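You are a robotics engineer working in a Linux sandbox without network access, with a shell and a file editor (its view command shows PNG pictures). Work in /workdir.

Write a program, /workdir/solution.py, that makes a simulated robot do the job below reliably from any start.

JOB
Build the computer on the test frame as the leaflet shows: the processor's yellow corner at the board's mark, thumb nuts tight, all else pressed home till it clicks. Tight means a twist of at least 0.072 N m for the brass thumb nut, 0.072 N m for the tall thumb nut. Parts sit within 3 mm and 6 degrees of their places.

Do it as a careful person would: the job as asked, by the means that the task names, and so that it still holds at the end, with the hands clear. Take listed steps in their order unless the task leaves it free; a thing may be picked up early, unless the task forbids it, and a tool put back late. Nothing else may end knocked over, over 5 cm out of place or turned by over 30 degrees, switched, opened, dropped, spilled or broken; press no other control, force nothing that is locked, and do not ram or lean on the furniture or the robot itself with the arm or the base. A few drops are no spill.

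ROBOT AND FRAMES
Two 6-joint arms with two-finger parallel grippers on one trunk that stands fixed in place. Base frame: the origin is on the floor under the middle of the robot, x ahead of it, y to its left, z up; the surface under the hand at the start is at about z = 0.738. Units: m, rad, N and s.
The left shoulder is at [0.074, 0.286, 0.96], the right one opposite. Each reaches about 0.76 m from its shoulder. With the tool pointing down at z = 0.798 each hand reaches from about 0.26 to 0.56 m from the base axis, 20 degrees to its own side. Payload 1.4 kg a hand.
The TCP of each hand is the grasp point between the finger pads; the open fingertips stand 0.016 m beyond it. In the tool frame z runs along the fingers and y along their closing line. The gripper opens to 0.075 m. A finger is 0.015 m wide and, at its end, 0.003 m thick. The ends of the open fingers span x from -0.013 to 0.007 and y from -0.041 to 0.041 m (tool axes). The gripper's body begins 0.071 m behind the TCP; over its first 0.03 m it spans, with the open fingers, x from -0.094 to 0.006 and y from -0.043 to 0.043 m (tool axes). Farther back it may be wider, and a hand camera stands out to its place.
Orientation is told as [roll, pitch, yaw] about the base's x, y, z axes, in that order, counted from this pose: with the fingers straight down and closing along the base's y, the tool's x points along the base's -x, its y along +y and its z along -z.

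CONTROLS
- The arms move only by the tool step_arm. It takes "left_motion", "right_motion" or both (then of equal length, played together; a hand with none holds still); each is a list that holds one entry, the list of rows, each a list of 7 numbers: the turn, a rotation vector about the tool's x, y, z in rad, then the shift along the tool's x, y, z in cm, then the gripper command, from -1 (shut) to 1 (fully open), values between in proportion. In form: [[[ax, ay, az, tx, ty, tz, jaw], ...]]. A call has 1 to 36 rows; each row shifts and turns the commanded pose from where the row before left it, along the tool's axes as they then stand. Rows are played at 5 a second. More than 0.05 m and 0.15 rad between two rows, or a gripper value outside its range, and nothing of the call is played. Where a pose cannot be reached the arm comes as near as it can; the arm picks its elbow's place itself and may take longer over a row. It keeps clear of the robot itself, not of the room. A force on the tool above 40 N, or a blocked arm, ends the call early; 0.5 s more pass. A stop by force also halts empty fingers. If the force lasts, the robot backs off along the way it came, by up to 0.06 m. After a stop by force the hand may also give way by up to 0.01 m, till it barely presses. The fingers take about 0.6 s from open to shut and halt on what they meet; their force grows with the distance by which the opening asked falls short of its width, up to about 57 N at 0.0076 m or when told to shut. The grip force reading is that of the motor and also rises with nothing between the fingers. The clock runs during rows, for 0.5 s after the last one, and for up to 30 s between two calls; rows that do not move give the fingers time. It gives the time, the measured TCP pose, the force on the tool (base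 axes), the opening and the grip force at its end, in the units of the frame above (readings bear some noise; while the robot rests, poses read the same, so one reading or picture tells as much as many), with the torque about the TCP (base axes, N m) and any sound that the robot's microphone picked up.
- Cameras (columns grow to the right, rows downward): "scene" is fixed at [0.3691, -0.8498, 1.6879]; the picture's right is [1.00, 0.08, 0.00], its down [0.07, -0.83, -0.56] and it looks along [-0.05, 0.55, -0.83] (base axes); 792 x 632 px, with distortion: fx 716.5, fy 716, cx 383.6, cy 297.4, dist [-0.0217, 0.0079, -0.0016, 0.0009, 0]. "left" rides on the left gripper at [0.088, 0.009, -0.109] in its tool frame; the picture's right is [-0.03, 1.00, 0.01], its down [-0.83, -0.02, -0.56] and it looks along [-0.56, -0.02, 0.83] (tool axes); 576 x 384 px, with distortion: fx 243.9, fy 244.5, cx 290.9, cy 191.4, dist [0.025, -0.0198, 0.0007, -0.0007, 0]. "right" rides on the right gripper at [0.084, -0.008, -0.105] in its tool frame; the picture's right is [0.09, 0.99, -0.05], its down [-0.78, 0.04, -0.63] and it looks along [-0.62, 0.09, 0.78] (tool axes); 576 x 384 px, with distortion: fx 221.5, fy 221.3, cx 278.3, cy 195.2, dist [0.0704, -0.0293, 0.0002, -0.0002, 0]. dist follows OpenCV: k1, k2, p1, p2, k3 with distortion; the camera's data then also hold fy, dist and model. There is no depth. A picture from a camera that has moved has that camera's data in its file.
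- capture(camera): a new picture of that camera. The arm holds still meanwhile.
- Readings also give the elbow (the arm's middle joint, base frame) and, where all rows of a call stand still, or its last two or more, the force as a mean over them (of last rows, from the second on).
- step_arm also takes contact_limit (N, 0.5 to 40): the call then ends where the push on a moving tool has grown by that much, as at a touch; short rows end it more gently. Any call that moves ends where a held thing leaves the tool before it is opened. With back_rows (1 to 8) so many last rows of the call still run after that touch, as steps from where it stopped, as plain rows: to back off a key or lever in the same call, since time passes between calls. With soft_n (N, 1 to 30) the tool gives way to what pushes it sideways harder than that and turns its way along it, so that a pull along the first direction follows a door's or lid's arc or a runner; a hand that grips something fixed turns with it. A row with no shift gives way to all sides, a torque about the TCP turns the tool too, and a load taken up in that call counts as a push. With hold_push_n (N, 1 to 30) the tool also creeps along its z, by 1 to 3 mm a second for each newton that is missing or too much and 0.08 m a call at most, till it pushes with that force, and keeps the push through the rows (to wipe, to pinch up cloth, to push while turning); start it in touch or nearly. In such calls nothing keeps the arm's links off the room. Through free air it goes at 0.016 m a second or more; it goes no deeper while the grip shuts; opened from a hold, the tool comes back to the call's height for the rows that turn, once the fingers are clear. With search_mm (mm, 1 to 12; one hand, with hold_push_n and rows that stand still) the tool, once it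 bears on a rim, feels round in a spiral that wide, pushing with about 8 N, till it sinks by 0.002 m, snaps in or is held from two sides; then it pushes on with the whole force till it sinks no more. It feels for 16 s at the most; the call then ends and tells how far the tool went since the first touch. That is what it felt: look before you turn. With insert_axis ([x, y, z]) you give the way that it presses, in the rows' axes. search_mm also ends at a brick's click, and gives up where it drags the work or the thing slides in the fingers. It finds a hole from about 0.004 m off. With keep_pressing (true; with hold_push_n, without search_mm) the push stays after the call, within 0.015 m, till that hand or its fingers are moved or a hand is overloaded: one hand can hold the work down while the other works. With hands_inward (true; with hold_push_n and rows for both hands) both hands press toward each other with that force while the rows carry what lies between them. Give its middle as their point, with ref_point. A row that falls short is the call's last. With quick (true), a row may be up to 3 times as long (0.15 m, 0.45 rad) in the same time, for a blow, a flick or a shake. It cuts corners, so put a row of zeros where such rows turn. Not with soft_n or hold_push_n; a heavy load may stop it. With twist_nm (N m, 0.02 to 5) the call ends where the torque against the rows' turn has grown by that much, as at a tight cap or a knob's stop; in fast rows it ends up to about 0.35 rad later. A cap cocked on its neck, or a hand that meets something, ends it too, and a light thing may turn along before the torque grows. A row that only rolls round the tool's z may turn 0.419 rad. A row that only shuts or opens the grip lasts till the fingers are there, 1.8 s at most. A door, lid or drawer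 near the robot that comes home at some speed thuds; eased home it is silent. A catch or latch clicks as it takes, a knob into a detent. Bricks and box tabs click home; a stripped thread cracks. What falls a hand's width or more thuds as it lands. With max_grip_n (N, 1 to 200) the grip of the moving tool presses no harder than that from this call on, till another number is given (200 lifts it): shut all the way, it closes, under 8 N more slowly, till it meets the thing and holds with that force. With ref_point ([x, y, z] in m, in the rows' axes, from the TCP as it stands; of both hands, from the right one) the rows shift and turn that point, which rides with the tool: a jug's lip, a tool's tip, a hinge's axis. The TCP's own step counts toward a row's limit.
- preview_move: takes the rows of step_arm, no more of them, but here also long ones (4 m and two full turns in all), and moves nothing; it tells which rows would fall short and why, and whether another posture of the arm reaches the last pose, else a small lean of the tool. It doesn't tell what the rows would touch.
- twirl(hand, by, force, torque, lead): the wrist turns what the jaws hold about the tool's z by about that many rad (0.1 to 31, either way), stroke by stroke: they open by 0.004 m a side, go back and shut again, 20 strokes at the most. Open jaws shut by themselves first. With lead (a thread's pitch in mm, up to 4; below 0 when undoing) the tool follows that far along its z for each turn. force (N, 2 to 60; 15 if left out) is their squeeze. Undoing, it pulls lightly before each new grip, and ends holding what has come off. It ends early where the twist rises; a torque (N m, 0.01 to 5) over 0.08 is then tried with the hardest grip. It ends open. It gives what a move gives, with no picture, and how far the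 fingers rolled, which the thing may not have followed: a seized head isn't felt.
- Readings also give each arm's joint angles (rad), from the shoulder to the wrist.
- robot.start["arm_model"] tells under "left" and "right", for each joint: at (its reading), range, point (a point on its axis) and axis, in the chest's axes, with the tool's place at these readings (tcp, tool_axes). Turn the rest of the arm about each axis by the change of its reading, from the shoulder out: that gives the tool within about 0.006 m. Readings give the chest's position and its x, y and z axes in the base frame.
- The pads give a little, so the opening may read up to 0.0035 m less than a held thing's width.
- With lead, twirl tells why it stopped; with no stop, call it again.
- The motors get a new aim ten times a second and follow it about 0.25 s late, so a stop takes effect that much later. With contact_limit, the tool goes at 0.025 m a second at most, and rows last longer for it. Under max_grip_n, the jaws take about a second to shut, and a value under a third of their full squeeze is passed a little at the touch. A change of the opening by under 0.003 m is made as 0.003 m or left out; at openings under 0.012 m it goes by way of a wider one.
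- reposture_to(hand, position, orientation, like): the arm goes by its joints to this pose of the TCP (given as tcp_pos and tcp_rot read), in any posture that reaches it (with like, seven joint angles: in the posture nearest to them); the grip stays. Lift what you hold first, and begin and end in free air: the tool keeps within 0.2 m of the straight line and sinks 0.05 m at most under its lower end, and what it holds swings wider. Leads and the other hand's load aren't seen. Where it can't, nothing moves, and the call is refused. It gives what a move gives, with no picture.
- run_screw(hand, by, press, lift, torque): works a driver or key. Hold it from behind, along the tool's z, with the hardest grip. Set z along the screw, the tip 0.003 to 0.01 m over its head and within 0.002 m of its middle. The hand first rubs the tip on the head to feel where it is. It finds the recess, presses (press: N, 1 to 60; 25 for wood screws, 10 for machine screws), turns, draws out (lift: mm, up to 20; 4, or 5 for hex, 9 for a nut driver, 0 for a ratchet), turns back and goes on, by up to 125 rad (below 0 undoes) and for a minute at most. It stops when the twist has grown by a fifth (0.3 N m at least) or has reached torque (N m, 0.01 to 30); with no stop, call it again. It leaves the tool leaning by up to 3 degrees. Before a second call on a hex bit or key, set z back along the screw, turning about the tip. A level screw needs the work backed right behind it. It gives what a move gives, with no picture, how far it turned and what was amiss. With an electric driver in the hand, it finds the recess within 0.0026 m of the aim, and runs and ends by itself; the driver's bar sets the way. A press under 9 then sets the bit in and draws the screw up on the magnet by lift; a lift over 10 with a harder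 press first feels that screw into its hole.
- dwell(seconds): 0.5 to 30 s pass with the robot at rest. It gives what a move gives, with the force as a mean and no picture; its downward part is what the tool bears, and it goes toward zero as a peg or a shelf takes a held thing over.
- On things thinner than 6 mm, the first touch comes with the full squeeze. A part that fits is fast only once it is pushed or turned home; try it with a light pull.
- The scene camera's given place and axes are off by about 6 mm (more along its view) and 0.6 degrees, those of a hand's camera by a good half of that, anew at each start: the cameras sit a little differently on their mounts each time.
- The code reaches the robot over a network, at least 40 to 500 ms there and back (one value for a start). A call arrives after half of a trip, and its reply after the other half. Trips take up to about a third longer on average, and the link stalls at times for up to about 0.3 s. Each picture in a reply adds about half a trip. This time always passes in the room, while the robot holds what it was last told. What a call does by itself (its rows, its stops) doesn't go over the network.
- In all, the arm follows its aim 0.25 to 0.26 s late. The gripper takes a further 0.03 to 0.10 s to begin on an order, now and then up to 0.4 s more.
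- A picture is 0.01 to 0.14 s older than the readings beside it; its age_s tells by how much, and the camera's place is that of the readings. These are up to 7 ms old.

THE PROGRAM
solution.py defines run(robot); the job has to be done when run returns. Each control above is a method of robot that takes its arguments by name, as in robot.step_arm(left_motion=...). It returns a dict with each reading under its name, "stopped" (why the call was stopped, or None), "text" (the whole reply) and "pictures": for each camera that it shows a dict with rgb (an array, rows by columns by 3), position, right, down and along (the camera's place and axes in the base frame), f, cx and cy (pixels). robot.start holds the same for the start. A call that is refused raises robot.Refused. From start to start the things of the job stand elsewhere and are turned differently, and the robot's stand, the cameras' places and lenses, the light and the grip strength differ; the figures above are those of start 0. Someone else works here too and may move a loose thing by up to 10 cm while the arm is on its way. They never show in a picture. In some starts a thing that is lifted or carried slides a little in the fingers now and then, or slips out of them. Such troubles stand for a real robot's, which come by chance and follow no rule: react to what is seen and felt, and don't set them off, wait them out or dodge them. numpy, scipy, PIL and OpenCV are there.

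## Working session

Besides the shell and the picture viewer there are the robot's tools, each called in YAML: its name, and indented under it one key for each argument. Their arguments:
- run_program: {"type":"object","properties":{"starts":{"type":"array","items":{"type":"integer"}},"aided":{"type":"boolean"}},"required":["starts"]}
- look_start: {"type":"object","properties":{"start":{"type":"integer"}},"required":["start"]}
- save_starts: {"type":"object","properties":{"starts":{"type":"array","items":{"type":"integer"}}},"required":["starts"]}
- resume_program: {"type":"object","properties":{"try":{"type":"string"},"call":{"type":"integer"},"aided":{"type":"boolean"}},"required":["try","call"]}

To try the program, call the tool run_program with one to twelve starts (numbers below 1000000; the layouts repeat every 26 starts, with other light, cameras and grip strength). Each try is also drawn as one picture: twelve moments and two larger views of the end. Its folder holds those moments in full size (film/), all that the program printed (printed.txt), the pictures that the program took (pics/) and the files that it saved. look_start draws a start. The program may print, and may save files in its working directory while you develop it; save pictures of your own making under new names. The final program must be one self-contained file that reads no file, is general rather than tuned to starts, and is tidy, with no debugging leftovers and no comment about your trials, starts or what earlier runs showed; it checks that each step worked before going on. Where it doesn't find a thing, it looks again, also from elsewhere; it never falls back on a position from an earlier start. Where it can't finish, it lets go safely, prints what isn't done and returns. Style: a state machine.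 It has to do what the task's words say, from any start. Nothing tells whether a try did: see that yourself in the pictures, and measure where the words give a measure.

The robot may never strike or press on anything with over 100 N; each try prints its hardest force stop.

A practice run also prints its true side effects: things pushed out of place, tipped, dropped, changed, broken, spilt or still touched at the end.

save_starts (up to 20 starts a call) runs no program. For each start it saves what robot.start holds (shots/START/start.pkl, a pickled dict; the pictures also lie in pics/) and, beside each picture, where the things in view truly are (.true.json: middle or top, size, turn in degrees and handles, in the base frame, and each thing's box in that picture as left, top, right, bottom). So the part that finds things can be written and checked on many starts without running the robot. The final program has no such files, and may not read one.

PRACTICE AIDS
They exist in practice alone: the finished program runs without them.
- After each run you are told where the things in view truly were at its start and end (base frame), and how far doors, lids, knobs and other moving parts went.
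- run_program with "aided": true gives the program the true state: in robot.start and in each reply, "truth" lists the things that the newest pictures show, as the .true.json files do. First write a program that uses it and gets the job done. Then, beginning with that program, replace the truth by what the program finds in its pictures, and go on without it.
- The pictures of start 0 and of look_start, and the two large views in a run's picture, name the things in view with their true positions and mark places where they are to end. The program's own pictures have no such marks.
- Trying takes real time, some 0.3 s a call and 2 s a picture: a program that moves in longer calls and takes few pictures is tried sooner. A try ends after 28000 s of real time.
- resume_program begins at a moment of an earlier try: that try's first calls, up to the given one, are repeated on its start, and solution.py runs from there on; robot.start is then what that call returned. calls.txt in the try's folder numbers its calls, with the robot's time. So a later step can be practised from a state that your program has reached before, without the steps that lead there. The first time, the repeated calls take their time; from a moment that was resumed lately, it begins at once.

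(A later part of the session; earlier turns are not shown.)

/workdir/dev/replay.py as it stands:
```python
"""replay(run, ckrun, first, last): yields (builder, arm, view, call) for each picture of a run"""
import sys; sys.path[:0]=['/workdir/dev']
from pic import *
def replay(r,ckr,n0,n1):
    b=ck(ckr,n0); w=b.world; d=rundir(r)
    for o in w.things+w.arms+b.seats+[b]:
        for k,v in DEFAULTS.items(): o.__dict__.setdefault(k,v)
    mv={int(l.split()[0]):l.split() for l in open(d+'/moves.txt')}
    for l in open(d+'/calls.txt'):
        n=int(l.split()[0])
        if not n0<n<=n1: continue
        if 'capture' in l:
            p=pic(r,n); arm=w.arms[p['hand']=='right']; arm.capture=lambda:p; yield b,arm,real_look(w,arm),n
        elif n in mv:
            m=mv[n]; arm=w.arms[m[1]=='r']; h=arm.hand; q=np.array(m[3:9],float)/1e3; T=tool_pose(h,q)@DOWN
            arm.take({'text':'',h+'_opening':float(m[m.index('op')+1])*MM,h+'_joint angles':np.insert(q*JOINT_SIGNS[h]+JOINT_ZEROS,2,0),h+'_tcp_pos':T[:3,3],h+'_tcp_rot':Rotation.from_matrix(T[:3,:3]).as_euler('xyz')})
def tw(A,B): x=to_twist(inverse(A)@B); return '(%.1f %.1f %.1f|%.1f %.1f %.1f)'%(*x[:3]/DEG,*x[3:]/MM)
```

```bash
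cd /workdir && ls runs/076_start551 && ls runs/076_start551/pics | head -20 && head -c 5000 runs/076_start551/printed.txt; cat src/k_finding.py
```

```text
calls.txt
ck.txt
ck104.pkl
ck118.pkl
ck182.pkl
ck2.pkl
ck244.pkl
ck308.pkl
ck71.pkl
ck83.pkl
ck94.pkl
ck95.pkl
film
film.png
moves.txt
o073.jpg
o075.jpg
o077.jpg
o081.jpg
o083.jpg
o085.jpg
o087.jpg
o091.jpg
o095.jpg
pics
printed.txt
solution.py
truth.txt
000_left.json
000_left.png
000_right.json
000_right.png
000_scene.json
000_scene.png
001_left.json
001_left.png
002_right.json
002_right.png
006_left.json
006_left.png
008_left.json
008_left.png
011_left.json
011_left.png
013_left.json
013_left.png
016_left.json
016_left.png
@2 t0 real4 SURVEY  
   scale 0.940 missing []
@71 t159 real492 CHOOSE  
@71 t159 real492 PLAN mainboard 
@71 t159 real515 TAKE mainboard 6.1 R40[30,74,21]=
     #73 r test  -; mainb q68 s10
     #75 r mainb q66 s10
     #77 r mainb q65 s8
     #81 r mainb q68 s2
     #83 r mainb q62 s0
   held [0.5 0.6 2. ] cinf
@83 t201 real543 INSERT mainboard 
     #85 r test  q75 s19; mainb q62 s1
     #87 r test  q73 s4; mainb q63 s2
     #91 r test  q69 s5; mainb q62 s3
   peck 0.0 0.0 [-0.2 -8.5 -1.8  0.8 -0.6  1.4]
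@94 t216 real563 CHECK mainboard 
     #95 r test  q73 s4; mainb q62 s0
   sits [ 3.2 -0.1 -5.6  1.  -0.5  1. ]
@95 t216 real564 CHOOSE  
@95 t216 real564 FIND brass thumb nut 
@104 t239 real583 SEARCH brass thumb nut 
   guess -0.12 [ 188.3 -365.3]
   guess -0.24 [ 188.3 -365.3]
@118 t280 real614 SURVEY brass thumb nut 
   scale 0.941 missing ['brass thumb nut']
@182 t395 real711 SEARCH brass thumb nut 
@182 t395 real711 SURVEY brass thumb nut 
   scale 0.941 missing ['brass thumb nut']
@244 t509 real811 SEARCH brass thumb nut 
@244 t509 real811 SURVEY brass thumb nut 
   scale 0.941 missing ['brass thumb nut']
@308 t630 real911 SEARCH brass thumb nut 
END @308 t630 real911 MB436 













































































































































































































































































































































































































































































































































































































































































































































































































































































































































































































































































































































































































































































































































































































































































































































































































































































































































































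
























































































































































































































































































































































































































































































































































































































































































































































































































# ---------------------------------------------------------------------------------------------
# Finding the parts and the free table
# ---------------------------------------------------------------------------------------------

class Sighting:
    """A place in a view that looks like a part of some kind, lying in the pose `rest`. Where the part is expected,
    a good outline counts even if the colours do not show."""

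    def __init__(self, world, view, kind, rest, wobble, expected=False):
        self.view, self.rest, self.wobble = view, rest, wobble
        shape, others, eye = kind.shape.scaled(world.size), world.bodies(view), inverse(view.arm.camera().T)
        self.place, step = apply(rest, shape.middle[None])[0], shape.radius / MM / 8 + 1
        self.extent = np.cov(apply(rest, shape.corners).T)
        doubt = play(rest, shift(self.place), (2 + wobble, 2 + wobble, 6), (step, step, 4))
        pixels = step * MM * view.focal[0] / norm((eye @ rest)[:3, 3])
        self.fit = Fit(view, shape, eye @ rest, doubt, others, [reach for reach in (20, 10, 5) if reach < 2.5 * pixels] + [3, 2])
        self.colour = colour_match(view, shape, self.fit.pose, others) if self.fit.quality > 0.3 else 0
        self.colour = max(self.colour, 0.4) if expected and self.fit.quality > 0.5 else self.colour
        self.aside = norm(np.cross(apply(self.fit.pose, shape.middle[None]), unit(apply(eye, self.place[None]))))[0]
        self.score = self.fit.quality * self.colour * min(self.fit.length / 50, 1) ** 0.5


def spot(world, view, things, strayed):
    """The likeliest sightings of parts of one kind. One that has strayed may lie on another face, or off its holder."""
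    kind, open_pixels = things[0].guise, view.uncovered(world.bodies(view, world.of_kind(TRAY, CARRIER)))
    ground = view.wooden(view.features) | (open_pixels > view.uncovered(world.bodies(view)))
    for perch, count in ({kind.perch: kind.usual_rests} | ({0.0: len(kind.rests)} if strayed else {})).items():
        level = world.level + perch * world.size
        poses = likely_poses(view, view.arm.camera().T, kind, world.size, range(count), level, open_pixels, ground)
        for rest in itertools.islice(poses, (len(things) + 1) * count):
            yield Sighting(world, view, kind, rest, kind.wobble)


def strongest_groups(world, sightings):
    """Yields the sightings that agree on a pose, the best first, and their weight: the likeliest pose of each place."""
    places, extents = np.array([s.place for s in sightings]), np.array([s.extent.ravel() for s in sightings])
    doubts = np.array([np.trace(world.belief.covariance(world.seen_from(s.view, world.belief.certain(s.rest)).J)[3:, 3:])
                       for s in sightings])
    votes = np.array([sighting.score ** 2 for sighting in sightings])
    while votes.any():
        together = norm(places[:, None] - places) < 0.008 + 2 * np.sqrt(doubts[:, None] + doubts)
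        alike = together & (norm(extents[:, None] - extents) < 0.5 * norm(extents)) & (abs(places[:, None, 2] - places[:, 2]) < 0.003)
        weights = np.sqrt(alike @ votes) * (votes > 0)
        yield sorted(itertools.compress(sightings, alike[weights.argmax()] * votes), key=lambda one: -one.score), weights.max()
        votes[together[weights.argmax()]] = 0


def adopt(world, thing, group):
    """Take a group of sightings for a thing. Yields views with fits that agree on the thing's axes."""
    thing.attach(world.table, world.table.placed() @ (inverse(world.table.T) @ group[0].rest))
    tilt = thing.wobble = group[0].wobble
    thing.pose.loosen(thing.play(shift(thing.middle), (tilt, tilt, 20), (60, 60, 0.4 + tilt / 5)))
    thing.evidence[:] = 0
    labels = (thing.lookalikes[:, None] @ thing.kind.turns).reshape(-1, 4, 4)
    for sighting in group:
        view, angles = sighting.view, norm(to_twist(inverse(thing.T) @ sighting.rest @ labels)[:, :3])
        fit = Fit(view, thing.shape, sighting.fit.pose @ labels[angles.argmin()], thing.play(shift(thing.middle), 2, 4),
                  world.bodies(view, [thing]))
        if angles.min() < 0.4 and fit.quality > 0.35:
            yield view, thing, fit


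def confirm(world, thing, views):
    """Settle which way round a newly found thing lies. Returns views with fits that bear it out; none if most deny it."""
    for settled in (False, True):
        seen, denials = [], 0
        for view in views:
            doubt, others = thing.play(shift(thing.middle), 1.5, 3), world.bodies(view, [thing])
            fit = Fit(view, thing.shape, inverse(view.arm.camera().T) @ thing.T, doubt, others)
            if fit.length > 15 and fit.quality > 0.4:
                seen.append((view, thing, fit if settled else world.tell_apart(view, thing, fit, doubt, others)))
            denials += fit.length > 40 and fit.quality < 0.25
    return seen if len(seen) > denials else []


def sightings_of(world, views, things, strayed=False):
    return [sighting for view in views for sighting in spot(world, view, things, strayed) if sighting.score > 0.1]


def whereabouts(world, views, kind):
    """Roughly where pictures most surely show a part of some kind. None if they show none."""
    group, weight = next(strongest_groups(world, sightings_of(world, views, world.of_kind(kind))), ([], 0))
    return group[0].place if weight > 0.2 else None


def discover(world, views, wanted, strayed=False, near=None):
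    """Look in pictures for those of some things that are missing. If they have strayed, they may be off their holders."""
    claims = {}
    for kind in dict.fromkeys(thing.kind for thing in wanted if not thing.parent):
        missing = [thing for thing in wanted if thing.kind is kind and not thing.parent]
        sightings = sightings_of(world, views, missing, strayed and kind.perch > 0)
        sightings = [one for one in sightings if near is None or norm(one.place - near) < 0.13]
        claims |= {thing: group for thing, (group, weight) in zip(missing, strongest_groups(world, sightings)) if weight > 0.2}
    establish(world, views, claims)


def establish(world, views, claims):
    """Give things the poses of their groups of sightings, where the views bear that out. Learn the arms' errors on the way."""
    def measure():
        for view, thing, fit in fits:
            seen = world.seen_from(view, thing.placed())
            fit.resize(thing.shape)
            J, miss, information = world.reading(seen, fit)
            yield J, miss, blunted(information, play(seen.T, np.eye(4), 0.2, 1))

    fits = [fit for thing, group in claims.items() for fit in adopt(world, thing, group)]
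    world.belief.adjust(measure)
    fits = []
    for thing in claims:
        thing.weight = norm([one.score for one in claims[thing]])  #DBG
        confirmed = confirm(world, thing, views)
        fits += confirmed
        thing.parent = thing.parent if confirmed else None
    world.belief.P = world.belief.adjust(measure)
    for thing in claims:
        if thing.kind is PROCESSOR and thing.parent and thing.T[2, 3] > world.level + 0.006 and thing.wobble < 1:
            world.of_kind(CARRIER)[0].attach(world.table, thing.placed() @ world.sized((0, 0, -11.2)))
    lodge(world, world.of_kind(TRAY)[0])


def slot_in(tray, module):
    """Each long slot of the stand takes just one module. One in the outer slot tells which way round the stand is."""
    along, across = module.pose.T[:2, 3]
    module.pose.T = shift((-along, 0, 0)) @ module.pose.T
    module.evidence *= abs(along) < 0.006
    if sum(rider.kind is MEMORY and abs(rider.pose.T[1, 3] - across) < 0.015 for rider in tray.riders()) > 1:
        module.lose()
    elif abs(across) > 0.031:
        tray.relabel(tray.lookalikes[int(across < 0)])
        tray.evidence[1] = -300


def lodge(world, tray):
    """Parts that stand on the slotted stand move with it."""
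    for thing in world.of_kind(MEMORY, STICK):
        if tray.found and thing.parent is world.table and angle_from_up(thing.T[:3, 2]) < 0.3:
            if (abs((inverse(tray.T) @ thing.T)[:2, 3]) < tray.shape.high[:2] + 0.008).all():
                thing.attach(tray, covariance=spread((1.5, 0.1, 1), (2, 2, 0.1)), seated=True)
                if thing.kind is MEMORY and abs(thing.pose.T[0, 0]) > 0.98:
                    slot_in(tray, thing)


class Chart:
    """Map of the table top: how far each place is from its edge, and from anything large that is not a part."""

    CELL, CORNER, SHAPE = 0.01, np.array([-0.2, -1.1]), (160, 220)

    def __init__(self, world, views):
        places = np.argwhere(np.ones(self.SHAPE)) * self.CELL + self.CORNER
        looks, votes = np.zeros((2, *self.SHAPE))
        for view in views:
            seen = apply(inverse(view.arm.camera().T), np.c_[places, np.full(len(places), world.level)])
            cells = view.cells(view.project(seen).reshape(*self.SHAPE, 2))
            shown = view.uncovered(world.bodies(view))[cells]
            looks += shown
            votes += shown * view.wooden(view.features[cells])
        wood = np.uint8(votes > 0.3 * looks)
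        _, pieces, sizes, _ = cv2.connectedComponentsWithStats(cv2.erode(wood, np.ones((3, 3))))
        largest = np.argwhere(pieces == 1 + sizes[1:, cv2.CC_STAT_AREA].argmax())
        parts = np.transpose(self.cells(np.array([thing.middle for thing in world.known()])))
        top = cv2.fillConvexPoly(np.zeros_like(wood), cv2.convexHull(np.int32(np.vstack([largest, parts])[:, ::-1])), 1)
        strange = cv2.morphologyEx(top * (1 - wood) * (looks > 0), cv2.MORPH_OPEN, cv2.getStructuringElement(cv2.MORPH_ELLIPSE, (7, 7)))
        strange = cv2.dilate(strange, np.ones((5, 5))) * (1 - wood) * (looks > 0)
        self.to_edge, self.to_strange = ((cv2.distanceTransform(mask, cv2.DIST_L2, 5) - 0.5) * self.CELL for mask in (top, 1 - strange))

    def room(self, points):
        """How far points lie within the part of the top that is known to be bare."""
        return np.minimum(self.to_edge, self.to_strange)[self.cells(points)]

    def cells(self, points):
        whole = np.clip((points[..., :2] - self.CORNER) / self.CELL + 0.5, 0, np.array(self.SHAPE) - 1).astype(int)
        return whole[..., 0], whole[..., 1]


# ---------------------------------------------------------------------------------------------
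# Finding a part that has fallen, and may lie on anything and in any way
# ---------------------------------------------------------------------------------------------

@functools.cache
def surface(kind):
    """Points all over the outside of a part, from its middle; their normals; and their materials."""
    shape, points, faces = kind.shape, [], []
    for axes in ORIENTATIONS[:60, :3, :3]:
        eye, rays = -20 * shape.radius * axes[2], np.c_[square_grid(16), np.full(256, 20)] @ axes
        nearness, face = shape.cast(shape.middle + eye, rays)
        met = (nearness > 0) & (shape.material[face] != MATERIAL["shade"])
        points += list(eye + rays[met] / nearness[met, None])
        faces += list(face[met])
    points, faces, some = np.array(points), np.array(faces), np.random.default_rng(0).permutation(len(faces))[:400]
    return np.float32(points[some]), np.float32(shape.normals[faces[some]]), shape.material[faces[some]]


class Clues:
    """How much better each material of a part explains each pixel of a view than what is known to be there does."""

    def __init__(self, world, view, kind):
        def enlarged(image):
            return cv2.resize(np.float32(image), tuple(map(int, view.size)), interpolation=cv2.INTER_NEAREST)

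        def around(mask):
            return enlarged(cv2.dilate(np.uint8(mask), None))

        self.view, self.camera = view, view.arm.camera().T
        points, self.normals, materials = surface(kind)
        self.points, (materials, self.layers) = points * np.float32(world.size), np.unique(materials, return_inverse=True)
        pixels = np.stack(np.meshgrid(*(np.arange(1, size, 3) for size in view.size)), -1)
        body, _, shown, nearness = view.cast(world.bodies(view), pixels)
        rays = view.rays(pixels) @ self.camera[:3, :3].T
        table = np.maximum(rays[..., 2] / (world.level - self.camera[2, 3]), 0.1)
        familiar = enlarged((body >= 0) | (world.chart.room(self.camera[:3, 3] + rays / table[..., None]) > 0.006))
        familiar *= 1 - around(np.isin(body, range(len(view.hands) + 1)))
        known = np.max([around(shown == one) * view.odds(view.features, one) for one in np.unique(shown)], 0)
        gains = [np.log((view.odds(view.features, one) + 1) / (known + 1.5)) for one in materials]
        self.gains = np.stack([np.clip(gain, -2, 2 * familiar) for gain in gains], -1)
        metals = np.isin(materials, [MATERIAL[name] for name in ("mirror", "steel", "copper")])
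        self.gains[..., materials == MATERIAL["mirror"]] = self.gains.max(-1, where=metals, initial=-2, keepdims=True)
        self.depth = (enlarged(1 / np.maximum(nearness, table)) + 0.005) * view.valid
        self.width = kind.shape.radius * view.focal[0] / (self.camera[2, 3] - world.level + 0.04)

    def at(self, image, points, layers):
        """The values of an image at points in the camera's axes; zero where they do not show."""
        rows, columns = self.view.cells(self.view.project(points))
        return image[rows, columns, layers] * (abs(points[..., 2]) < self.depth[rows, columns])

    def for_places(self, places):
        blobs = cv2.GaussianBlur((self.gains * np.bincount(self.layers)).max(-1, initial=0), (0, 0), 0.25 * self.width)
        return self.at(np.sqrt(blobs)[..., None] - 2, apply(inverse(self.camera), places), 0)

    def for_poses(self, poses, count):
        """How well poses of the part's middle suit the view, judged at some of its points."""
        seen = np.float32(inverse(self.camera) @ poses)
        facing = np.float32(unit(inverse(seen)[..., :3, 3])) @ self.normals[:count].T
        return (self.at(self.gains, apply(seen, self.points[:count]), self.layers[:count]) * np.maximum(facing, 0)).mean(-1)


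def nearest_to(clues, place):
    """Those of some clues that show a place best."""
    return sorted((one for one in clues if one.for_places(place[None])[0]), key=lambda one: norm(one.camera[:3, 3] - place))[:7]


def bred_poses(clues, kind, place):
    """A few different poses of a part's middle about a place, bred from random ones to suit the clues; with their scores."""
    poses, random = shift(place) @ ORIENTATIONS.reshape(-1, 10, 4, 4), np.random.default_rng(0)
    for scatter, kept in zip(np.geomspace(0.4, 0.03, 24), np.geomspace(50, 4, 24).astype(int)):
        scores = sum(one.for_poses(poses, 120 if kept > 12 else 400) for one in clues)
        order = np.argsort(-scores.max(1))
        best, scores = poses[order, scores.argmax(1)[order]], scores.max(1)[order]
        alike = np.einsum("aij,btij->abt", best[:, :3, :3], (best[:, None] @ kind.turns)[..., :3, :3]).max(-1) > 2.85
        keep = np.flatnonzero(~np.tril(alike, -1).any(1))[:kept]
        turns, shifts = random.normal(size=(2, 24, 3)) * np.linspace(0, scatter, 24)[:, None]
        poses = best[keep, None] @ pose(Rotation.from_rotvec(turns).as_matrix(), shifts * kind.shape.radius / 2)
    return zip(scores[keep], best[keep])


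def fallen_poses(world, clues, kind):
    """The poses of a part that the clues speak for most, a few for each of the likeliest places."""
    step, found = 0.003 + kind.shape.radius / 5, []
    places = np.mgrid[0.1:0.9:step, -0.8:0.8:step, 0.004:0.09:step].reshape(3, -1).T + world.level * UP
    places = places[world.chart.room(places) > 0]
    votes = sum(one.for_places(places) for one in clues)
    while len(found) < 36 and votes.max() > 0:
        place = places[votes.argmax()]
        votes[norm(places - place) < kind.shape.radius] = 0
        found += bred_poses(nearest_to(clues, place), kind, place)
    chosen = []
    for score, T in sorted(found, key=lambda entry: -entry[0]):
        if score > 0.05 and sum(norm((T - other)[:3, 3]) < 2 * kind.shape.radius for other in chosen) < 4 + 2 * (len(chosen) < 6):
            chosen.append(T)
    return [T @ shift(-kind.shape.middle * world.size) for T in chosen[:14]]


def consensus(world, clues, thing, T, tilt):
    """Sightings of a part in the one pose near T that suits all views best, and their weight. It may tilt by so many degrees."""
    middle = shift(apply(T, thing.shape.middle[None])[0])
    views = [one.view for one in nearest_to(clues, middle[:3, 3])]
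    for wobble in (tilt, tilt / 3):
        H, g = np.linalg.inv(play(T, middle, (wobble + 0.01, wobble + 0.01, 10), (10, 10, wobble / 2 + 0.01))), np.zeros(6)
        for one in (Sighting(world, view, thing.guise, T, wobble) for view in views):
            information = blunted(one.fit.information, play(T, middle, 1.5, 2.5)) * one.score
            H, g = H + information, g + information @ to_twist(inverse(T) @ one.view.arm.camera().T @ one.fit.pose)
        T = T @ from_twist(np.linalg.solve(H, g))
    group = sorted((Sighting(world, view, thing.guise, T, 0, expected=True) for view in views), key=lambda one: -one.score)
    for one in group:
        one.wobble = min(tilt, 6)
    return sum(one.score * one.fit.quality / (1 + (one.aside / 0.004) ** 2) - 0.04 * min(one.fit.length / 50, 1) for one in group), group


def best_guess(world, views, thing):
    """The weight of the likeliest group of sightings of a part that has strayed, and that group, which gives its hint.
    Lying flat on the table counts for more."""
    clues, kind = [Clues(world, view, thing.guise) for view in views], thing.guise
    resting = sorted(sightings_of(world, views, [thing], True), key=lambda one: -one.score)[:6]
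    guesses = [(1.2 + 0.05 * one.rest[2, 2], one.rest, kind.wobble) for one in resting]
    guesses += [(1, T, 10) for T in [*fallen_poses(world, clues, kind), thing.hint] if T is not None]
    results = [(favour, *consensus(world, clues, thing, T, tilt)) for favour, T, tilt in guesses]
    thing.guesses = results  #DBG
    weight, group = max(((favour * weight, group) for favour, weight, group in results if group), key=lambda one: one[0], default=(0, []))
    thing.hint = group[0].rest if weight > 0.01 else thing.hint
    return weight, group
```

```bash
cd /workdir && cat src/m_machine.py
```

```text
# ---------------------------------------------------------------------------------------------
# The job, as a state machine
# ---------------------------------------------------------------------------------------------

# The leaflet's steps: the part, what it goes on, and where (mm at full size).
STEPS = [(BOARD, FRAME, (0, 0, 25.2)),
         *[(BRASS_NUT, FRAME, (x, y, 26.8)) for x, y in STUDS],
         (PROCESSOR, BOARD, (-5, 12, 4.5)),
         (STORAGE, BOARD, (68.5, 16, 1.8)),
         (SINK, BOARD, (-5, 12, 8.9)),
         *[(TALL_NUT, BOARD, (x, y, 15.4)) for x, y in POSTS],
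         (FAN, SINK, (0, 0, 30.3)),
         (GUARD, FAN, (0, 0, 9.6)),
         (MEMORY, BOARD, (0, -36, 2.6)),
         (MEMORY, BOARD, (0, -60, 2.6)),
         (STICK, BOARD, (0, -78, 2.5)),
         (CARD, BOARD, (-73, 2, 1.8))]

# Hand poses for the first look round: bearing outward from the shoulder, distance, lean, side tilt and roll.
SURVEY = [(80, 0.24, -10, 0, 20), (55, 0.24, -10, 0, 0), (38, 0.40, 8, 0, -20), (20, 0.28, -8, 0, -100), (15, 0.32, -8, -12, -30),
          (15, 0.25, 12, 0, 0), (10, 0.40, 12, 10, 20), (15, 0.41, 12, 0, 100), (-20, 0.28, -8, 0, 100), (-20, 0.25, -10, 12, 25),
          (-15, 0.32, 12, 0, -100), (-15, 0.41, 0, 0, -100), (-15, 0.40, 10, -10, -20), (-42, 0.40, 8, 0, 15), (-45, 0.33, -5, 0, 0)]
PATIENCE = 20  # setbacks in one step, after which the job is given up


def look_over_table(world, swerve):
    """Pictures of the whole table. swerve (degrees) varies the places from which they are taken."""
    views = []
    for arm in world.arms:
        park(world, world.other(arm))
        arm.jaws, outward = 0.06, np.sign(SHOULDER[arm.hand][1])
        for bearing, distance, lean, side, roll in SURVEY:
            T = (shift(SHOULDER[arm.hand]) @ turn(2, outward * (bearing + swerve / 3) * DEG) @ shift((distance, 0, -0.01))
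                 @ turn(1, -lean * DEG) @ turn(0, side * DEG) @ turn(2, np.clip(roll + swerve, -100, 100) * DEG) @ DOWN)
            if Clutter.around(world, arm).gap(T, load_balls(world, arm)) > 0.02:
                travel(world, arm, T)
                views.append(world.look(arm))
    return views


class State(enum.Enum):
    SURVEY = "survey"
    CHOOSE = "choose"
    FIND = "find"
    SEARCH = "search"
    PLAN = "plan"
    SLIDE = "slide"
    DRAG = "drag"
    TAKE = "take"
    SET_DOWN = "set_down"
    HAND_OVER = "hand_over"
    INSERT = "insert"
    CHECK = "check"
    PRESS = "press"
    TIGHTEN = "tighten"
    RECOVER = "recover"
    TIDY = "tidy"
    FINISH = "finish"
    DONE = "done"


class Builder:
    """Each state is a method that does its work and returns the next state."""

    def __init__(self, robot):
        self.world, self.mishaps = World(robot, KIT), (Setback, robot.Refused, ValueError)
        self.seats = [Seat(self.world, *step) for step in STEPS]
        self.tray, self.stick = self.world.of_kind(TRAY, STICK)
        self.seat, self.thing, self.leg, self.arm, self.surveys = self.seats[0], None, None, None, 0

    def step(self, state):
        if self.seat.setbacks > PATIENCE:
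            state = State.FINISH
        try:
            return getattr(self, state.value)()
        except Moved as change:
            print(f"{state.value}: {change}")
            self.seat.setbacks += 0.3
            return State.CHOOSE if state is State.SLIDE or self.seat.part else State.PLAN
        except self.mishaps as setback:
            print(f"{state.value}: {setback}")
            self.seat.setbacks += 1
            if state in (State.SLIDE, State.TAKE, State.HAND_OVER, State.INSERT):
                self.thing.failures[self.leg.arm.hand, self.leg.grasp] += 1
            if state is State.INSERT and clicked(self.arm):
                self.seat.part = self.thing
            return State.RECOVER

    def survey(self):
        """Look over the whole table for all that is missing."""
        world, again = self.world, self.surveys > 0
        views = look_over_table(world, 35 * np.sin(2 * self.surveys))
        self.surveys += 1
        for view in views:
            world.see_fingers(view)
        discover(world, views, world.of_kind(FRAME, BOARD, GUARD, CARD, FAN, STORAGE, SINK), again)
        discover(world, views, [self.tray], near=None if again else whereabouts(world, views, MEMORY))
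        world.chart = Chart(world, views)
        close = look_round(world, self.tray.middle, 0.19, 3) if self.tray.found and not again else []
        for kind in (MEMORY, STICK):
            discover(world, close or views, world.of_kind(kind), again)
        for kinds in ([PROCESSOR], NUTS):
            discover(world, views, world.of_kind(*kinds), again)
        world.chart = Chart(world, views + close)
        if not self.thing or self.thing.found and self.thing.kind in (FRAME, BOARD, TRAY):
            return State.CHOOSE
        self.thing.lose()
        best_guess(world, views, self.thing)
        return State.SEARCH

    def choose(self):
        """Take up the next step, with the handiest part that is free for it. The stick stands so loosely on the
        slotted stand that it is set aside before anything else is pulled out of the stand."""
        def unhandiness(thing):
            if not thing.found:
                return 10 + (thing.hint is None) - 20 * (thing.kind is MEMORY and thing.hint is not None)
            distance = norm(thing.middle - seat.T[:3, 3] * (thing.kind in NUTS))
            return -30 if isinstance(thing.parent, Arm) else distance + min(0.1 * sum(thing.failures.values()), 1)

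        if self.seats[-1].done:
            return State.TIDY
        if self.seat.done:
            first, *later = [seat for seat in self.seats if not seat.done]
            alike = [seat for seat in later if seat.kind is first.kind and seat.kind in NUTS and seat.base.found]
            self.seat = min([first, *alike], key=lambda seat: remoteness(seat.T)) if alike else first
        seat = self.seat
        if not seat.base.found:
            self.thing = seat.marks()[0]
            return State.FIND
        if seat.part:
            self.thing = seat.part
            return State.CHECK
        free = [thing for thing in self.world.of_kind(seat.kind) if all(other.part is not thing for other in self.seats)]
        for thing in free if seat.kind in (MEMORY, STICK) and self.tray.found and not seat.setbacks else ():
            thing.hint = self.tray.T if thing.hint is None else thing.hint
        self.thing = min(free, key=unhandiness)
        if self.thing.parent is self.stick.parent is self.tray or isinstance(self.stick.parent, Arm):
            self.thing = self.stick
        if self.thing.parent is self.world.table and seat.kind in NUTS:
            self.thing.lose()
        return State.PLAN if self.thing.found else State.FIND

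    def find(self):
        """Look closely round the place where a part was last seen, for all that is missing there."""
        world, thing, views = self.world, self.thing, []
        for distance in (0.16, 0.23) if thing.hint is not None else ():
            place = thing.last_place()
            views += look_round(world, place, distance + thing.shape.radius, 2, views)
            lost = [one for one in world.things if not one.parent and one.hint is not None and norm(one.hint[:2, 3] - place[:2]) < 0.12]
            for kind in dict.fromkeys(one.kind for one in lost):
                discover(world, views, [one for one in lost if one.kind is kind], strayed=True)
            if thing.found:
                return State.PLAN if thing.kind in NUTS else State.CHOOSE
        return State.SEARCH

    def search(self):
        """Look for a part that may have fallen in any way: round where it was last seen, then round where it seems to be."""
        world, thing, views = self.world, self.thing, []
        for distance, count, enough in ((0.2, 4, 0.5), (0.14, 3, 0.1)):
            if thing.hint is None:
                break
            views += look_round(world, thing.last_place(), distance + thing.shape.radius, count)
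            weight, group = best_guess(world, views, thing)
            trace('guess', *['%.2f' % (f * w) for f, w, _ in sorted(thing.guesses, key=lambda g: -g[0] * g[1])[:6]], thing.last_place()[:2] * 1e3)  #DBG
            if weight > enough:
                establish(world, [one.view for one in group], {thing: group})
            if thing.found:
                return State.PLAN if thing.kind in NUTS else State.CHOOSE
        self.seat.setbacks, thing.hint = self.seat.setbacks + 2.5, None
        return State.SURVEY

    def plan(self):
        """Choose hands and grasps for the part, or else bring the part, what carries it or its seat within reach."""
        world, thing, tray, work = self.world, self.thing, self.tray, self.seat.marks()[0]
        seat = next(seat for seat in [self.seat, *self.seats] if seat.kind is thing.kind)
        for one in [work, *thing.chain()] if not isinstance(thing.parent, Arm) else ():
            make_sure_of(world, one)
        level_roll(thing)
        seat.way = UPRIGHT
        if thing.kind in NUTS and thing.parent is world.table and seat.bears(thing):
            seat.part, seat.wound, seat.tight = thing, 0.0, False
            return State.TIGHTEN
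        shunned = [(tray.middle + 0.08 * inward(arm, tray.T), 0.15) for arm in world.arms if seat is not self.seat and tray.found]
        route = Route(world, thing, seat.T, shunned)
        self.leg = route.first_leg()
        if isinstance(thing.parent, Arm):
            if self.leg:
                return self.onward()
            discard(world, thing)
            raise Setback(f"no way leads on with the {thing.kind.name} as it sat in the fingers")
        awkward = not self.leg or thing.kind is MEMORY and route.taking.min() > 2.2
        if awkward and thing.parent is tray and self.can_slide(tray, [(rider, rider.T) for rider in tray.riders()], 4):
            return State.SLIDE
        if thing.kind in NUTS and remoteness(seat.T) > 0.585 and self.can_slide(work, [(thing, seat.T)]):
            return State.SLIDE
        remote = route.taking.min() > (4.5 + 2 * thing.kind.weight if self.leg else 2.5) and remoteness(thing.T) > 0.56
        if (remote or np.isinf(route.taking.min())) and thing.parent is world.table and not (thing.kind.perch and self.leg):
            self.leg = dragging(world, thing) or self.leg
        if self.leg:
            return State.TAKE if self.leg.grasp else State.DRAG
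        if route.taking.min() < np.inf and any(self.can_slide(work, [(thing, seat.T)], leeway) for leeway in (0.75, 4)):
            return State.SLIDE
        self.seat.setbacks += 3
        raise Setback(f"no way brings the {thing.kind.name} to its seat")

    def can_slide(self, carrier, *aims):
        """Make it the next move to slide a thing, if that helps and can be done."""
        leg = sliding(self.world, carrier, *aims)
        if leg:
            self.thing, self.leg = carrier, leg
        return bool(leg)

    def onward(self):
        if self.leg.station is not None:
            return State.SET_DOWN
        return State.HAND_OVER if self.leg.taker else State.INSERT

    def slide(self):
        slide(self.world, self.thing, self.leg)
        self.seat.setbacks += 0.5
        return State.CHOOSE

    def drag(self):
        drag(self.world, self.thing, self.leg)
        self.seat.setbacks += 0.5
        return State.FIND

    def take(self):
        take(self.world, self.thing, self.leg)
        return self.onward()

    def set_down(self):
        set_down(self.world, self.thing, self.leg.station)
        self.seat.setbacks += 0.5
        return State.PLAN if self.thing.kind is self.seat.kind else State.CHOOSE

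    def hand_over(self):
        hand_over(self.world, self.thing, self.leg)
        self.seat.setbacks += 0.5
        return State.PLAN

    def insert(self):
        world, thing, seat = self.world, self.thing, self.seat
        self.arm, seat.way, seat.presses, seat.wound, seat.tight = self.leg.arm, self.leg.way, 0, 0.0, False
        for arm in world.arms:
            arm.heard = ""
        insert(world, thing, seat)
        seat.part = thing
        let_go(world, thing, seat.base)
        return State.CHECK

    def check(self):
        """A part is home when it has clicked or, if it has no catch, is seen to lie flush. A nut is home on two of
        three signs: it bears the twist, it lies flush, it has been given far more turns than its thread has."""
        def within(height):
            return sits(self.world, self.thing, seat, self.arm, height)

        seat, kind = self.seat, self.seat.kind
        flush, entered, overwound = 1.1 * MM + 0.15 * kind.mouth, 0.6 * kind.mouth, seat.wound > MOST_TURNS
        if kind.clicks and any(map(clicked, self.world.arms)):
            return self.complete()
        if kind in (PROCESSOR, STORAGE, FAN) and not seat.presses:
            return State.PRESS
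        if kind.clicks:
            if within(entered + 1.5 * MM):
                return State.PRESS if seat.presses < 3 - kind.handed else self.start_over()
        elif kind in NUTS:
            if seat.tight and overwound or (seat.tight or overwound) and within(flush):
                return self.complete()
            if seat.tight or not overwound and within(entered):
                return State.TIGHTEN
        elif within(flush):
            return self.complete()
        elif kind is PROCESSOR and seat.presses < 3 and within(kind.mouth + 1.5 * MM):
            return State.PRESS
        seat.part = None
        raise Setback(f"the {kind.name} does not sit on its seat")

    def start_over(self):
        """A part that will not be pressed home is taken out again. The guard's two faces are hard to tell apart,
        so after a fall it may well be the wrong way up."""
        print(f"check: the {self.thing.kind.name} does not click")
        if self.thing.kind is GUARD and self.thing.hint is not None:
            self.thing.relabel(self.world.sized((0, 0, 17)).T @ OVERTURNED)
            self.thing.doubt(1)
        self.seat.part, self.seat.setbacks = None, self.seat.setbacks + 1
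        return State.PLAN

    def complete(self):
        """From now on the part moves with what it sits on; but the frame is located by the board, which hides it."""
        thing, seat = self.thing, self.seat
        tilt = 0.6 if thing.kind in (BOARD, SINK) else 0.25
        thing.attach(seat.base, seat.placed(), spread((0.05, 0.05, 0.4), (tilt, tilt, 0.3)), seated=True)
        if thing.kind is BOARD:
            thing.attach(self.world.table)
            seat.base.attach(thing, seated=True)
            thing.home = thing.T if seat.base.home is None else seat.base.home @ inverse(seat.base.pose.T)
        seat.done = True
        return State.CHOOSE

    def press(self):
        thing, seat = self.thing, self.seat
        if not thing.kind.handed:
            thing.attach(seat.base, seat.placed() @ shift(0.3 * thing.kind.mouth * UP), spread(2, (1, 1, 1.5)))
        seat.presses += 1
        self.arm = press_home(self.world, thing, seat)
        return State.CHECK

    def tighten(self):
        world, thing, seat = self.world, self.thing, self.seat
        stroke = stroke_for(world, thing, seat)
        if not stroke and self.can_slide(seat.marks()[0], [(thing, seat.T)], 4):
            return State.SLIDE
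        if not stroke:
            raise Setback(f"no hand can turn the {thing.kind.name}")
        trace('stroke', stroke[0].hand, stroke[1].lean / DEG, np.ptp(stroke[2]) / DEG)  #DBG
        self.arm = stroke[0]
        seat.tight = tighten(world, thing, seat, *stroke)
        return State.CHECK

    def recover(self):
        """Get the hands clear, and see what has become of the work and of the part."""
        world, thing, work = self.world, self.thing, self.seat.marks()[0]
        if thing and thing is self.seat.part and isinstance(thing.parent, Arm):
            let_go(world, thing, self.seat.base)
        withdraw_both(world)
        if not thing:
            return State.SURVEY
        well_held = isinstance(thing.parent, Arm) and holding(thing.parent, thing) and reassess(world, thing)
        if work.found and not shows(world, work, 0.26):
            work.lose()
        if isinstance(thing.parent, Arm):
            if not (work.found and well_held):
                discard(world, thing)
        elif thing is not work and thing is not self.seat.part:
            if thing.kind in (TRAY, MEMORY, STICK) and self.tray.found and not shows(world, self.tray, 0.22):
                self.tray.lose()
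            if thing.found and thing is not self.tray:
                thing.lose()
            if work.found and not thing.found:
                return State.SEARCH if self.tray.found else State.FIND
        return State.CHOOSE

    def tidy(self):
        """Slide back what has been moved from its place."""
        for thing in (self.tray, self.seat.marks()[0]):
            if thing.home is not None and not thing.found:
                self.thing = thing
                return State.FIND
            if thing.home is not None and self.can_slide(thing):
                return State.SLIDE
        return State.FINISH

    def finish(self):
        """Lay down whatever is held, take the hands away, and say what is left undone."""
        world = self.world
        for arm in world.arms:
            try:
                withdraw(world, arm)
                if world.held_by(arm):
                    discard(world, world.held_by(arm))
                park(world, arm)
            except self.mishaps as setback:
                print(f"finish: {setback}")
        undone = [seat.kind.name for seat in self.seats if not seat.done]
        print("Not fitted: " + ", ".join(undone) if undone else "All parts are fitted.")
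        return State.DONE


def run(robot):
    builder, state = Builder(robot), State.SURVEY
    while state is not State.DONE:
        state = builder.step(state)
```

```bash
cd /workdir && head -c 3000 runs/076_start551/truth.txt; echo; cat dev/why.py | head -60; cat dev/run.py
```

```text
1 [["test frame", [0.476, -0.232, 0.749], -119.0, 0], ["mainboard", [0.616, -0.018, 0.747], -137.0, 0], ["processor", [0.231, -0.306, 0.745], -134.0, 0], ["heat sink", [0.332, -0.639, 0.749], 153.0, 0], ["brass thumb nut", [0.19, -0.366, 0.738], 71.0, 90], ["brass thumb nut", [0.448, 0.066, 0.738], 2.0, 90], ["brass thumb nut", [0.452, 0.132, 0.738], -129.0, 90], ["brass thumb nut", [0.619, 0.129, 0.738], 99.0, 90], ["storage module", [0.105, -0.472, 0.739], 75.0, 0], ["tall thumb nut", [0.274, -0.477, 0.738], 110.0, 88], ["tall thumb nut", [0.394, 0.037, 0.738], -141.0, 88], ["cooling fan", [0.324, -0.155, 0.739], 18.0, 0], ["fan guard", [0.296, -0.411, 0.737], 156.0, 0], ["memory module", [0.397, -0.446, 0.751], 65.0, 3], ["memory module", [0.425, -0.459, 0.751], 65.0, 3], ["network card", [0.523, -0.517, 0.736], -57.0, 90]]
2 [["test frame", [0.476, -0.232, 0.749], -119.0, 0], ["mainboard", [0.616, -0.018, 0.747], -137.0, 0], ["processor", [0.231, -0.306, 0.745], -134.0, 0], ["heat sink", [0.332, -0.639, 0.749], 153.0, 0], ["brass thumb nut", [0.19, -0.366, 0.738], 71.0, 90], ["brass thumb nut", [0.448, 0.066, 0.738], 2.0, 90], ["brass thumb nut", [0.452, 0.132, 0.738], -129.0, 90], ["brass thumb nut", [0.619, 0.129, 0.738], 99.0, 90], ["storage module", [0.105, -0.472, 0.739], 75.0, 0], ["tall thumb nut", [0.274, -0.477, 0.738], 110.0, 88], ["tall thumb nut", [0.394, 0.037, 0.738], -141.0, 88], ["cooling fan", [0.324, -0.155, 0.739], 18.0, 0], ["fan guard", [0.296, -0.411, 0.737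], 156.0, 0], ["memory module", [0.397, -0.446, 0.751], 65.0, 3], ["memory module", [0.425, -0.459, 0.751], 65.0, 3], ["network card", [0.523, -0.517, 0.736], -57.0, 90]]
5 [["test frame", [0.476, -0.232, 0.749], -119.0, 0], ["mainboard", [0.616, -0.018, 0.747], -137.0, 0], ["processor", [0.231, -0.306, 0.745], -134.0, 0], ["heat sink", [0.332, -0.639, 0.749], 153.0, 0], ["brass thumb nut", [0.19, -0.366, 0.738], 71.0, 90], ["brass thumb nut", [0.448, 0.066, 0.738], 2.0, 90], ["brass thumb nut", [0.452, 0.132, 0.738], -129.0, 90], ["brass thumb nut", [0.619, 0.129, 0.738], 99.0, 90], ["storage module", [0.105, -0.472, 0.739], 75.0, 0], ["tall thumb nut", [0.274, -0.477, 0.738], 110.0, 88], ["tall thumb nut", [0.394, 0.037, 0.738], -141.0, 88], ["cooling fan", [0.324, -0.155, 0.739], 18.0, 0], ["fan guard", [0.296, -0.411, 0.737], 156.0, 0], ["memory module", [0.397, -0.446, 0.751], 65.0, 3], ["memory module", [0.425, -0.459, 0.751], 65.0, 3], ["network card", [0.523, -0.517, 0.736], -57.0, 90]]
7 [["test frame", [0.476, -0.232, 0.749], -119.0, 0], ["mainboard", [0.616, -0.018, 0.747], -137.0, 0], ["processor", [0.231, -0.306, 0.745], -134.0, 0], ["heat sink", [0.332, -0.639, 0.749], 153.0, 0], ["brass thumb nut", [0.19, -0.366, 0.738], 71.0, 90], ["brass thumb nut", [0.448, 0.066, 0.738], 2.0, 90], ["brass thumb nut", [0.452, 0.132, 0.738], -129.0, 90], ["brass thumb nut", [0.619, 0.129, 0.738], 99.0, 90], ["storage module", [0.105, -0.472, 0.739], 75.0, 0], ["tall thu
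import sys; sys.path[:0]=['/workdir/dev']
from replay import *
def why_travel(w,arm,goal):
    clutter, balls, start = Clutter.around(w, arm), load_balls(w, arm), arm.T
    print('ends',clutter.gap(np.array([start, goal]), balls),start[:3,3],goal[:3,3],arm.angles(start).round(2),arm.angles(goal).round(2),'other',w.other(arm).T[:3,3])
    bulge=np.clip(2 - abs(np.linspace(-2, 2, 25)), 0, 1)[:, None]; names=['trunk']+[t.kind.name for t in w.known() if t.parent is not arm]+['hand','arm']
    for tuck, height in itertools.product((0, 0.14), w.level + np.array([0, 0.14])):
        up, over = lifted(arm, start, height), lifted(arm, goal, height)
        across = arm.pose_at(np.linspace(arm.angles(up), arm.angles(over), 25))
        across = arm.nearest(shift(tuck * bulge * inward(arm, across)) @ across)
        g=clutter.gap(across, balls); k=g.argmin()
        print(tuck,round(height,2),k,round(g[k]*1e3),'chart',round(Clutter(-9,[],w.chart).gap(across[k],balls)*1e3),[(names[i],round(x*1e3)) for i,G in enumerate(clutter.groups) for x in [Clutter(-9,[G]).gap(across[k],balls)] if x<.02])
def chart_im(w,s=3):
    c=w.chart; im=np.zeros((*c.SHAPE,3),np.uint8); im[c.to_edge>0]=(90,150,190); im[c.to_strange<0]=(0,0,255)
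    for t in w.known(): cv2.circle(im,tuple(int(x) for x in c.cells(t.middle)[::-1]),1,(255,255,255) if t.kind is not TRAY else (255,0,0),-1)
    return cv2.resize(im[20:130,30:190][::-1,::-1],None,fx=s,fy=s,interpolation=0)
def why_route(w,t,T):
    r=Route(w,t,T); G=r.grips; H=(T@t.kind.turns)[:,None]@G.tools; c=G.by_reach(H)
    print('taking',r.taking.min(1),'ending',r.ending.min(1),'by reach',c.min((0,2)),'places',len(r.places),'r',remoteness(T),'leg',r.first_leg() and t.note)
    names=['trunk']+[o.kind.name for o in w.known([t])]
    for p,a,g in np.argwhere(np.isfinite(c))[np.argsort(c[np.isfinite(c)])][:6]:
        gr=G.grasps[g]; balls=hand_balls(w.arms[a],gape(w,gr))
        print('LR'[a],round(gr.lean/DEG),gr.point*1e3,gr.width,'%.1f take %.1f'%(c[p,a,g],r.taking[a,g]),'chart',round(Clutter(-9,[],w.chart).gap(H[p,g],balls)*1e3),[(names[i],round(x*1e3,1)) for i,GG in enumerate(G.clutter.groups) for x in [float(Clutter(-9,[GG]).gap(H[p,g],balls))] if x<.002])
"""runs the state machine with logs, overlays and checkpoints"""
import sys; sys.path[:0]=['/workdir/dev','/workdir/tools']
from h import *
import glob,json
class Proxy:
    def __init__(s,r,n=0): s.r=r; s.n=n; s.start=r.start; s.Refused=r.Refused; s.clock=r.start['clock']; s.truth=[]; s.peak=0
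    def __getattr__(s,k):
        def f(**kw):
            s.n+=1; rep=getattr(s.r,k)(**kw); s.clock=rep.get('clock',s.clock)
            if k=='capture': s.truth=rep.get('truth',[]); print(s.n,json.dumps([[t['name'],t['centre'],t.get('yaw'),t.get('tilt')] for t in s.truth]),file=open('truth.txt','a'))
            else:
                x=[l[:200] for l in rep['text'].split('\n') if l and not l.startswith(('left_','right_','clock','chest','left joints','right joints','stops so far'))]
                if x: print('   !!',s.n,x)
            return rep
        return f
def trace(*a): print('  ',*[x.round(1) if isinstance(x,np.ndarray) else '%.1f'%x if isinstance(x,float) else x for x in a],flush=True)
core.trace=trace; P=None
real_look,real_track=World.look,World.track
def look(w,arm):
    v=real_look(w,arm); v.n=P.n; return v
def track(w,v,t,*a,**k):
    r=real_track(w,v,t,*a,**k)
    v.log=getattr(v,'log',[])+[f'{t.kind.name[:5]}'+(' -' if r is None else f'{"" if r else " NO"} q{w.last[0].quality*100:.0f} s{w.last[1]:.0f}')]; w.view=v; return r
real_inspect=core.inspect
def logged(w,arm,things):
    v=w.view; print(f'     #{v.n}',arm.hand[0],'; '.join(v.log),flush=True)
    cv2.imwrite(f'o{v.n:03d}.jpg',draw(w,v,[t for t in things if t.found]))
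def inspect(w,arm,*things):
    r=real_inspect(w,arm,*things); logged(w,arm,things); return r
core.logged=logged
World.look,World.track,core.inspect=look,track,inspect
real_take=Arm.take
def take_(a,rep):
    real_take(a,rep)
    if hasattr(a,'command') and P: c=joints_for(a.hand,a.command); i=lambda v:' '.join('%d'%x for x in (v*1e3).round()); print(P.n,a.hand[0],'q',i(a.q),'| lag',i(c-a.q),'| bias',i(a.bias),'| op %.1f F'%(a.opening*1e3),*rep[a.hand+'_force'],file=open('moves.txt','a'))
Arm.take=take_
class Pk(pickle.Pickler):
    def persistent_id(s,o):
        if isinstance(o,Kind) and o in KIT: return ('k',o.name)
        if isinstance(o,Grasp): return next((('g',k.name,(k.grasps+k.presses).index(o)) for k in KIT if o in k.grasps+k.presses),None)
        if isinstance(o,Proxy): return ('r',)
        if isinstance(o,(View,Fit)): return ('n',)
class Un(pickle.Unpickler):
    def find_class(s,m,n): return Setback if n=='Refused' else super().find_class(m,n)
    def persistent_load(s,p):
        if p[0]=='r': return P
        if p[0]=='n': return None
        k=next(k for k in KIT if k.name==p[1]); return k if p[0]=='k' else (k.grasps+k.presses)[p[2]]
DEFAULTS=dict(set_downs=0,denied=False,wobble=.5,calls=0,synced=-99,balked=[],seated=False,hint=None,stopped=False,home=None,wound=0,weight=0.,load_middle=np.zeros(3))
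def restore(path):
    b,s=Un(open(path,'rb')).load()
    for a in b.world.arms:
        if hasattr(a,'wood'): a.woods=[a.wood]*10
    for t in b.world.things: t.__dict__.setdefault('guise',t.kind)
    for t in b.world.things: t.evidence=np.r_[t.evidence,np.full(len(t.kind.lookalikes)-len(t.evidence),t.evidence.min())]
    return b,s
def drive(robot,hook=None,verbose=True):
    global P
    P=Proxy(robot); t0=time.time()
    if type(robot).__name__=='Mock' and hasattr(robot,'ck_'):
        b,state=restore(robot.ck_); robot.w=b.world
        for a in b.world.arms: robot.T[a.hand]=a.command
        for o in b.world.things+b.world.arms+b.seats+[b]:
            for k,v in DEFAULTS.items(): o.__dict__.setdefault(k,v)
    elif robot.start['clock']>1:
        c=robot.start['clock']; q=robot.start['left_joint angles']+robot.start['right_joint angles']; best=None
        for f in glob.glob('/workdir/runs/*/ck.txt'):
            for l in open(f):
                n,ck,*qq=map(float,l.split()); d=abs(np.array(qq)-q).max()*100+abs(ck-c)*.02
                if best is None or d<best[0]: best=d,f.replace('ck.txt',f'ck{int(n)}.pkl'),int(n)
        print('resume',best); b,state=restore(best[1]); P.n=best[2]
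        for o in b.world.things+b.world.arms+b.seats+[b]:
            for k,v in DEFAULTS.items(): o.__dict__.setdefault(k,v)
    else: b,state=Builder(P),State.SURVEY
    b.mishaps=(Setback,P.Refused)
    try:
        while state is not State.DONE:
            for a in b.world.arms: a.reply={k:v for k,v in a.reply.items() if k!='pictures'}
            if not os.path.exists(f'ck{P.n}.pkl') and (robot.start['clock']<=1 or P.n>best[2]):
                Pk(open(f'ck{P.n}.pkl','wb')).dump((b,state))
                print(P.n,P.clock,*np.concatenate([np.insert(a.q*JOINT_SIGNS[a.hand]+JOINT_ZEROS,2,0) for a in b.world.arms]).round(4),file=open('ck.txt','a'))
            if hook: state=hook(b,state) or state
            if state is State.DONE: break
            print(f'@{P.n} t{P.clock:.0f} real{time.time()-t0:.0f} {state.name}',b.thing.kind.name if b.thing and state is not State.CHOOSE else '',getattr(b.thing,'note','') if state is State.TAKE else '',flush=True)
            was=state; state=b.step(state)
            if was in (State.FIND,State.SEARCH) and b.thing.parent: print('   found',(b.thing.middle*1e3).round(),'up',b.thing.T[2,:3].round(1),'w%.2f c%.0f'%(b.thing.weight,b.thing.certainty))
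            if was is State.SURVEY: print('   scale %.3f'%b.world.size,'missing',[t.kind.name for t in b.world.things if not t.parent])
    except Exception: traceback.print_exc(file=sys.stdout)
    print(f'END @{P.n} t{P.clock:.0f} real{time.time()-t0:.0f} MB{__import__("resource").getrusage(0).ru_maxrss//1024}','\n'*2500)
def layout_of(robot):
    from truth import truth
    c=lambda T:np.array([t['centre'][:2] for t in T if t['name']=='test frame']).ravel()
    return min(range(26),key=lambda n:abs(c(truth(n))-c(robot.start['truth'])).sum())
def plan_hook(only=None,stop=(),loose=(),limit=9):
    """only: numbers of the seats to do; loose: seats whose nuts are not tightened"""
    def hook(b,state):
        if state is State.SURVEY and only is not None:
            for k,s in enumerate(b.seats[:max(only)]): s.done|=k not in only
        if only is not None and b.seats[max(only)].done and max(only)<15: return State.DONE
        if state is State.TIGHTEN and b.seats.index(b.seat) in loose: b.seat.tight=True; b.seat.wound=12; return State.CHECK
        if state in stop or b.seat.setbacks>=limit and state is not State.RECOVER: return State.DONE
    return hook
def drop_hook(only,drops,seed,limit=7,loose=(1,2,3,4,8,9)):
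    """drops the parts of these seats once, somewhere on their way"""
    base=plan_hook(only,loose=loose,limit=99); rng=np.random.default_rng(seed); done=set()
    def hook(b,state):
        k=b.seats.index(b.seat); w=b.world
        if b.seat.setbacks>=limit and state is not State.RECOVER and not b.seat.done:
            print('GIVE UP',b.seat.kind.name); b.seat.done=True; b.seat.setbacks=0; b.seat.part=b.thing
            for s in b.seats:
                if s.base.kind is b.seat.kind or s.base.kind is FAN and b.seat.kind is SINK: s.done=True
            try:
                if isinstance(b.thing.parent,Arm): discard(w,b.thing)
            except Setback: pass
            return State.CHOOSE
        if state is State.INSERT and k in drops and k not in done and hasattr(P.r,'dwell'):
            done.add(k); t=b.thing; a=t.parent; f=rng.uniform(.2,1.1); h=rng.uniform(.09,.16)
            goal=b.seat.T@b.leg.way@inverse(t.pose.T); T=a.pose_at(a.angles(a.T)*(1-min(f,1))+a.angles(goal)*min(f,1))
            T=lifted(a,T,w.level+h); T2=T@turn(1,rng.uniform(-.5,.5))@turn(0,rng.uniform(-.4,.4)); T=T2 if a.room(T2)>.05 else T
            try:
                go(w,a,T); op=a.opening; print('DROP',t.kind.name,(t.middle*1e3).round(),flush=True); a.grip(min(op+.012,.075)); a.grip(0); w.look(a)
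            except Setback as e: print('drop:',e)
            b.seat.setbacks+=1; t.failures[a.hand,b.leg.grasp]+=1
            return State.RECOVER
        return base(b,state)
    return hook
```

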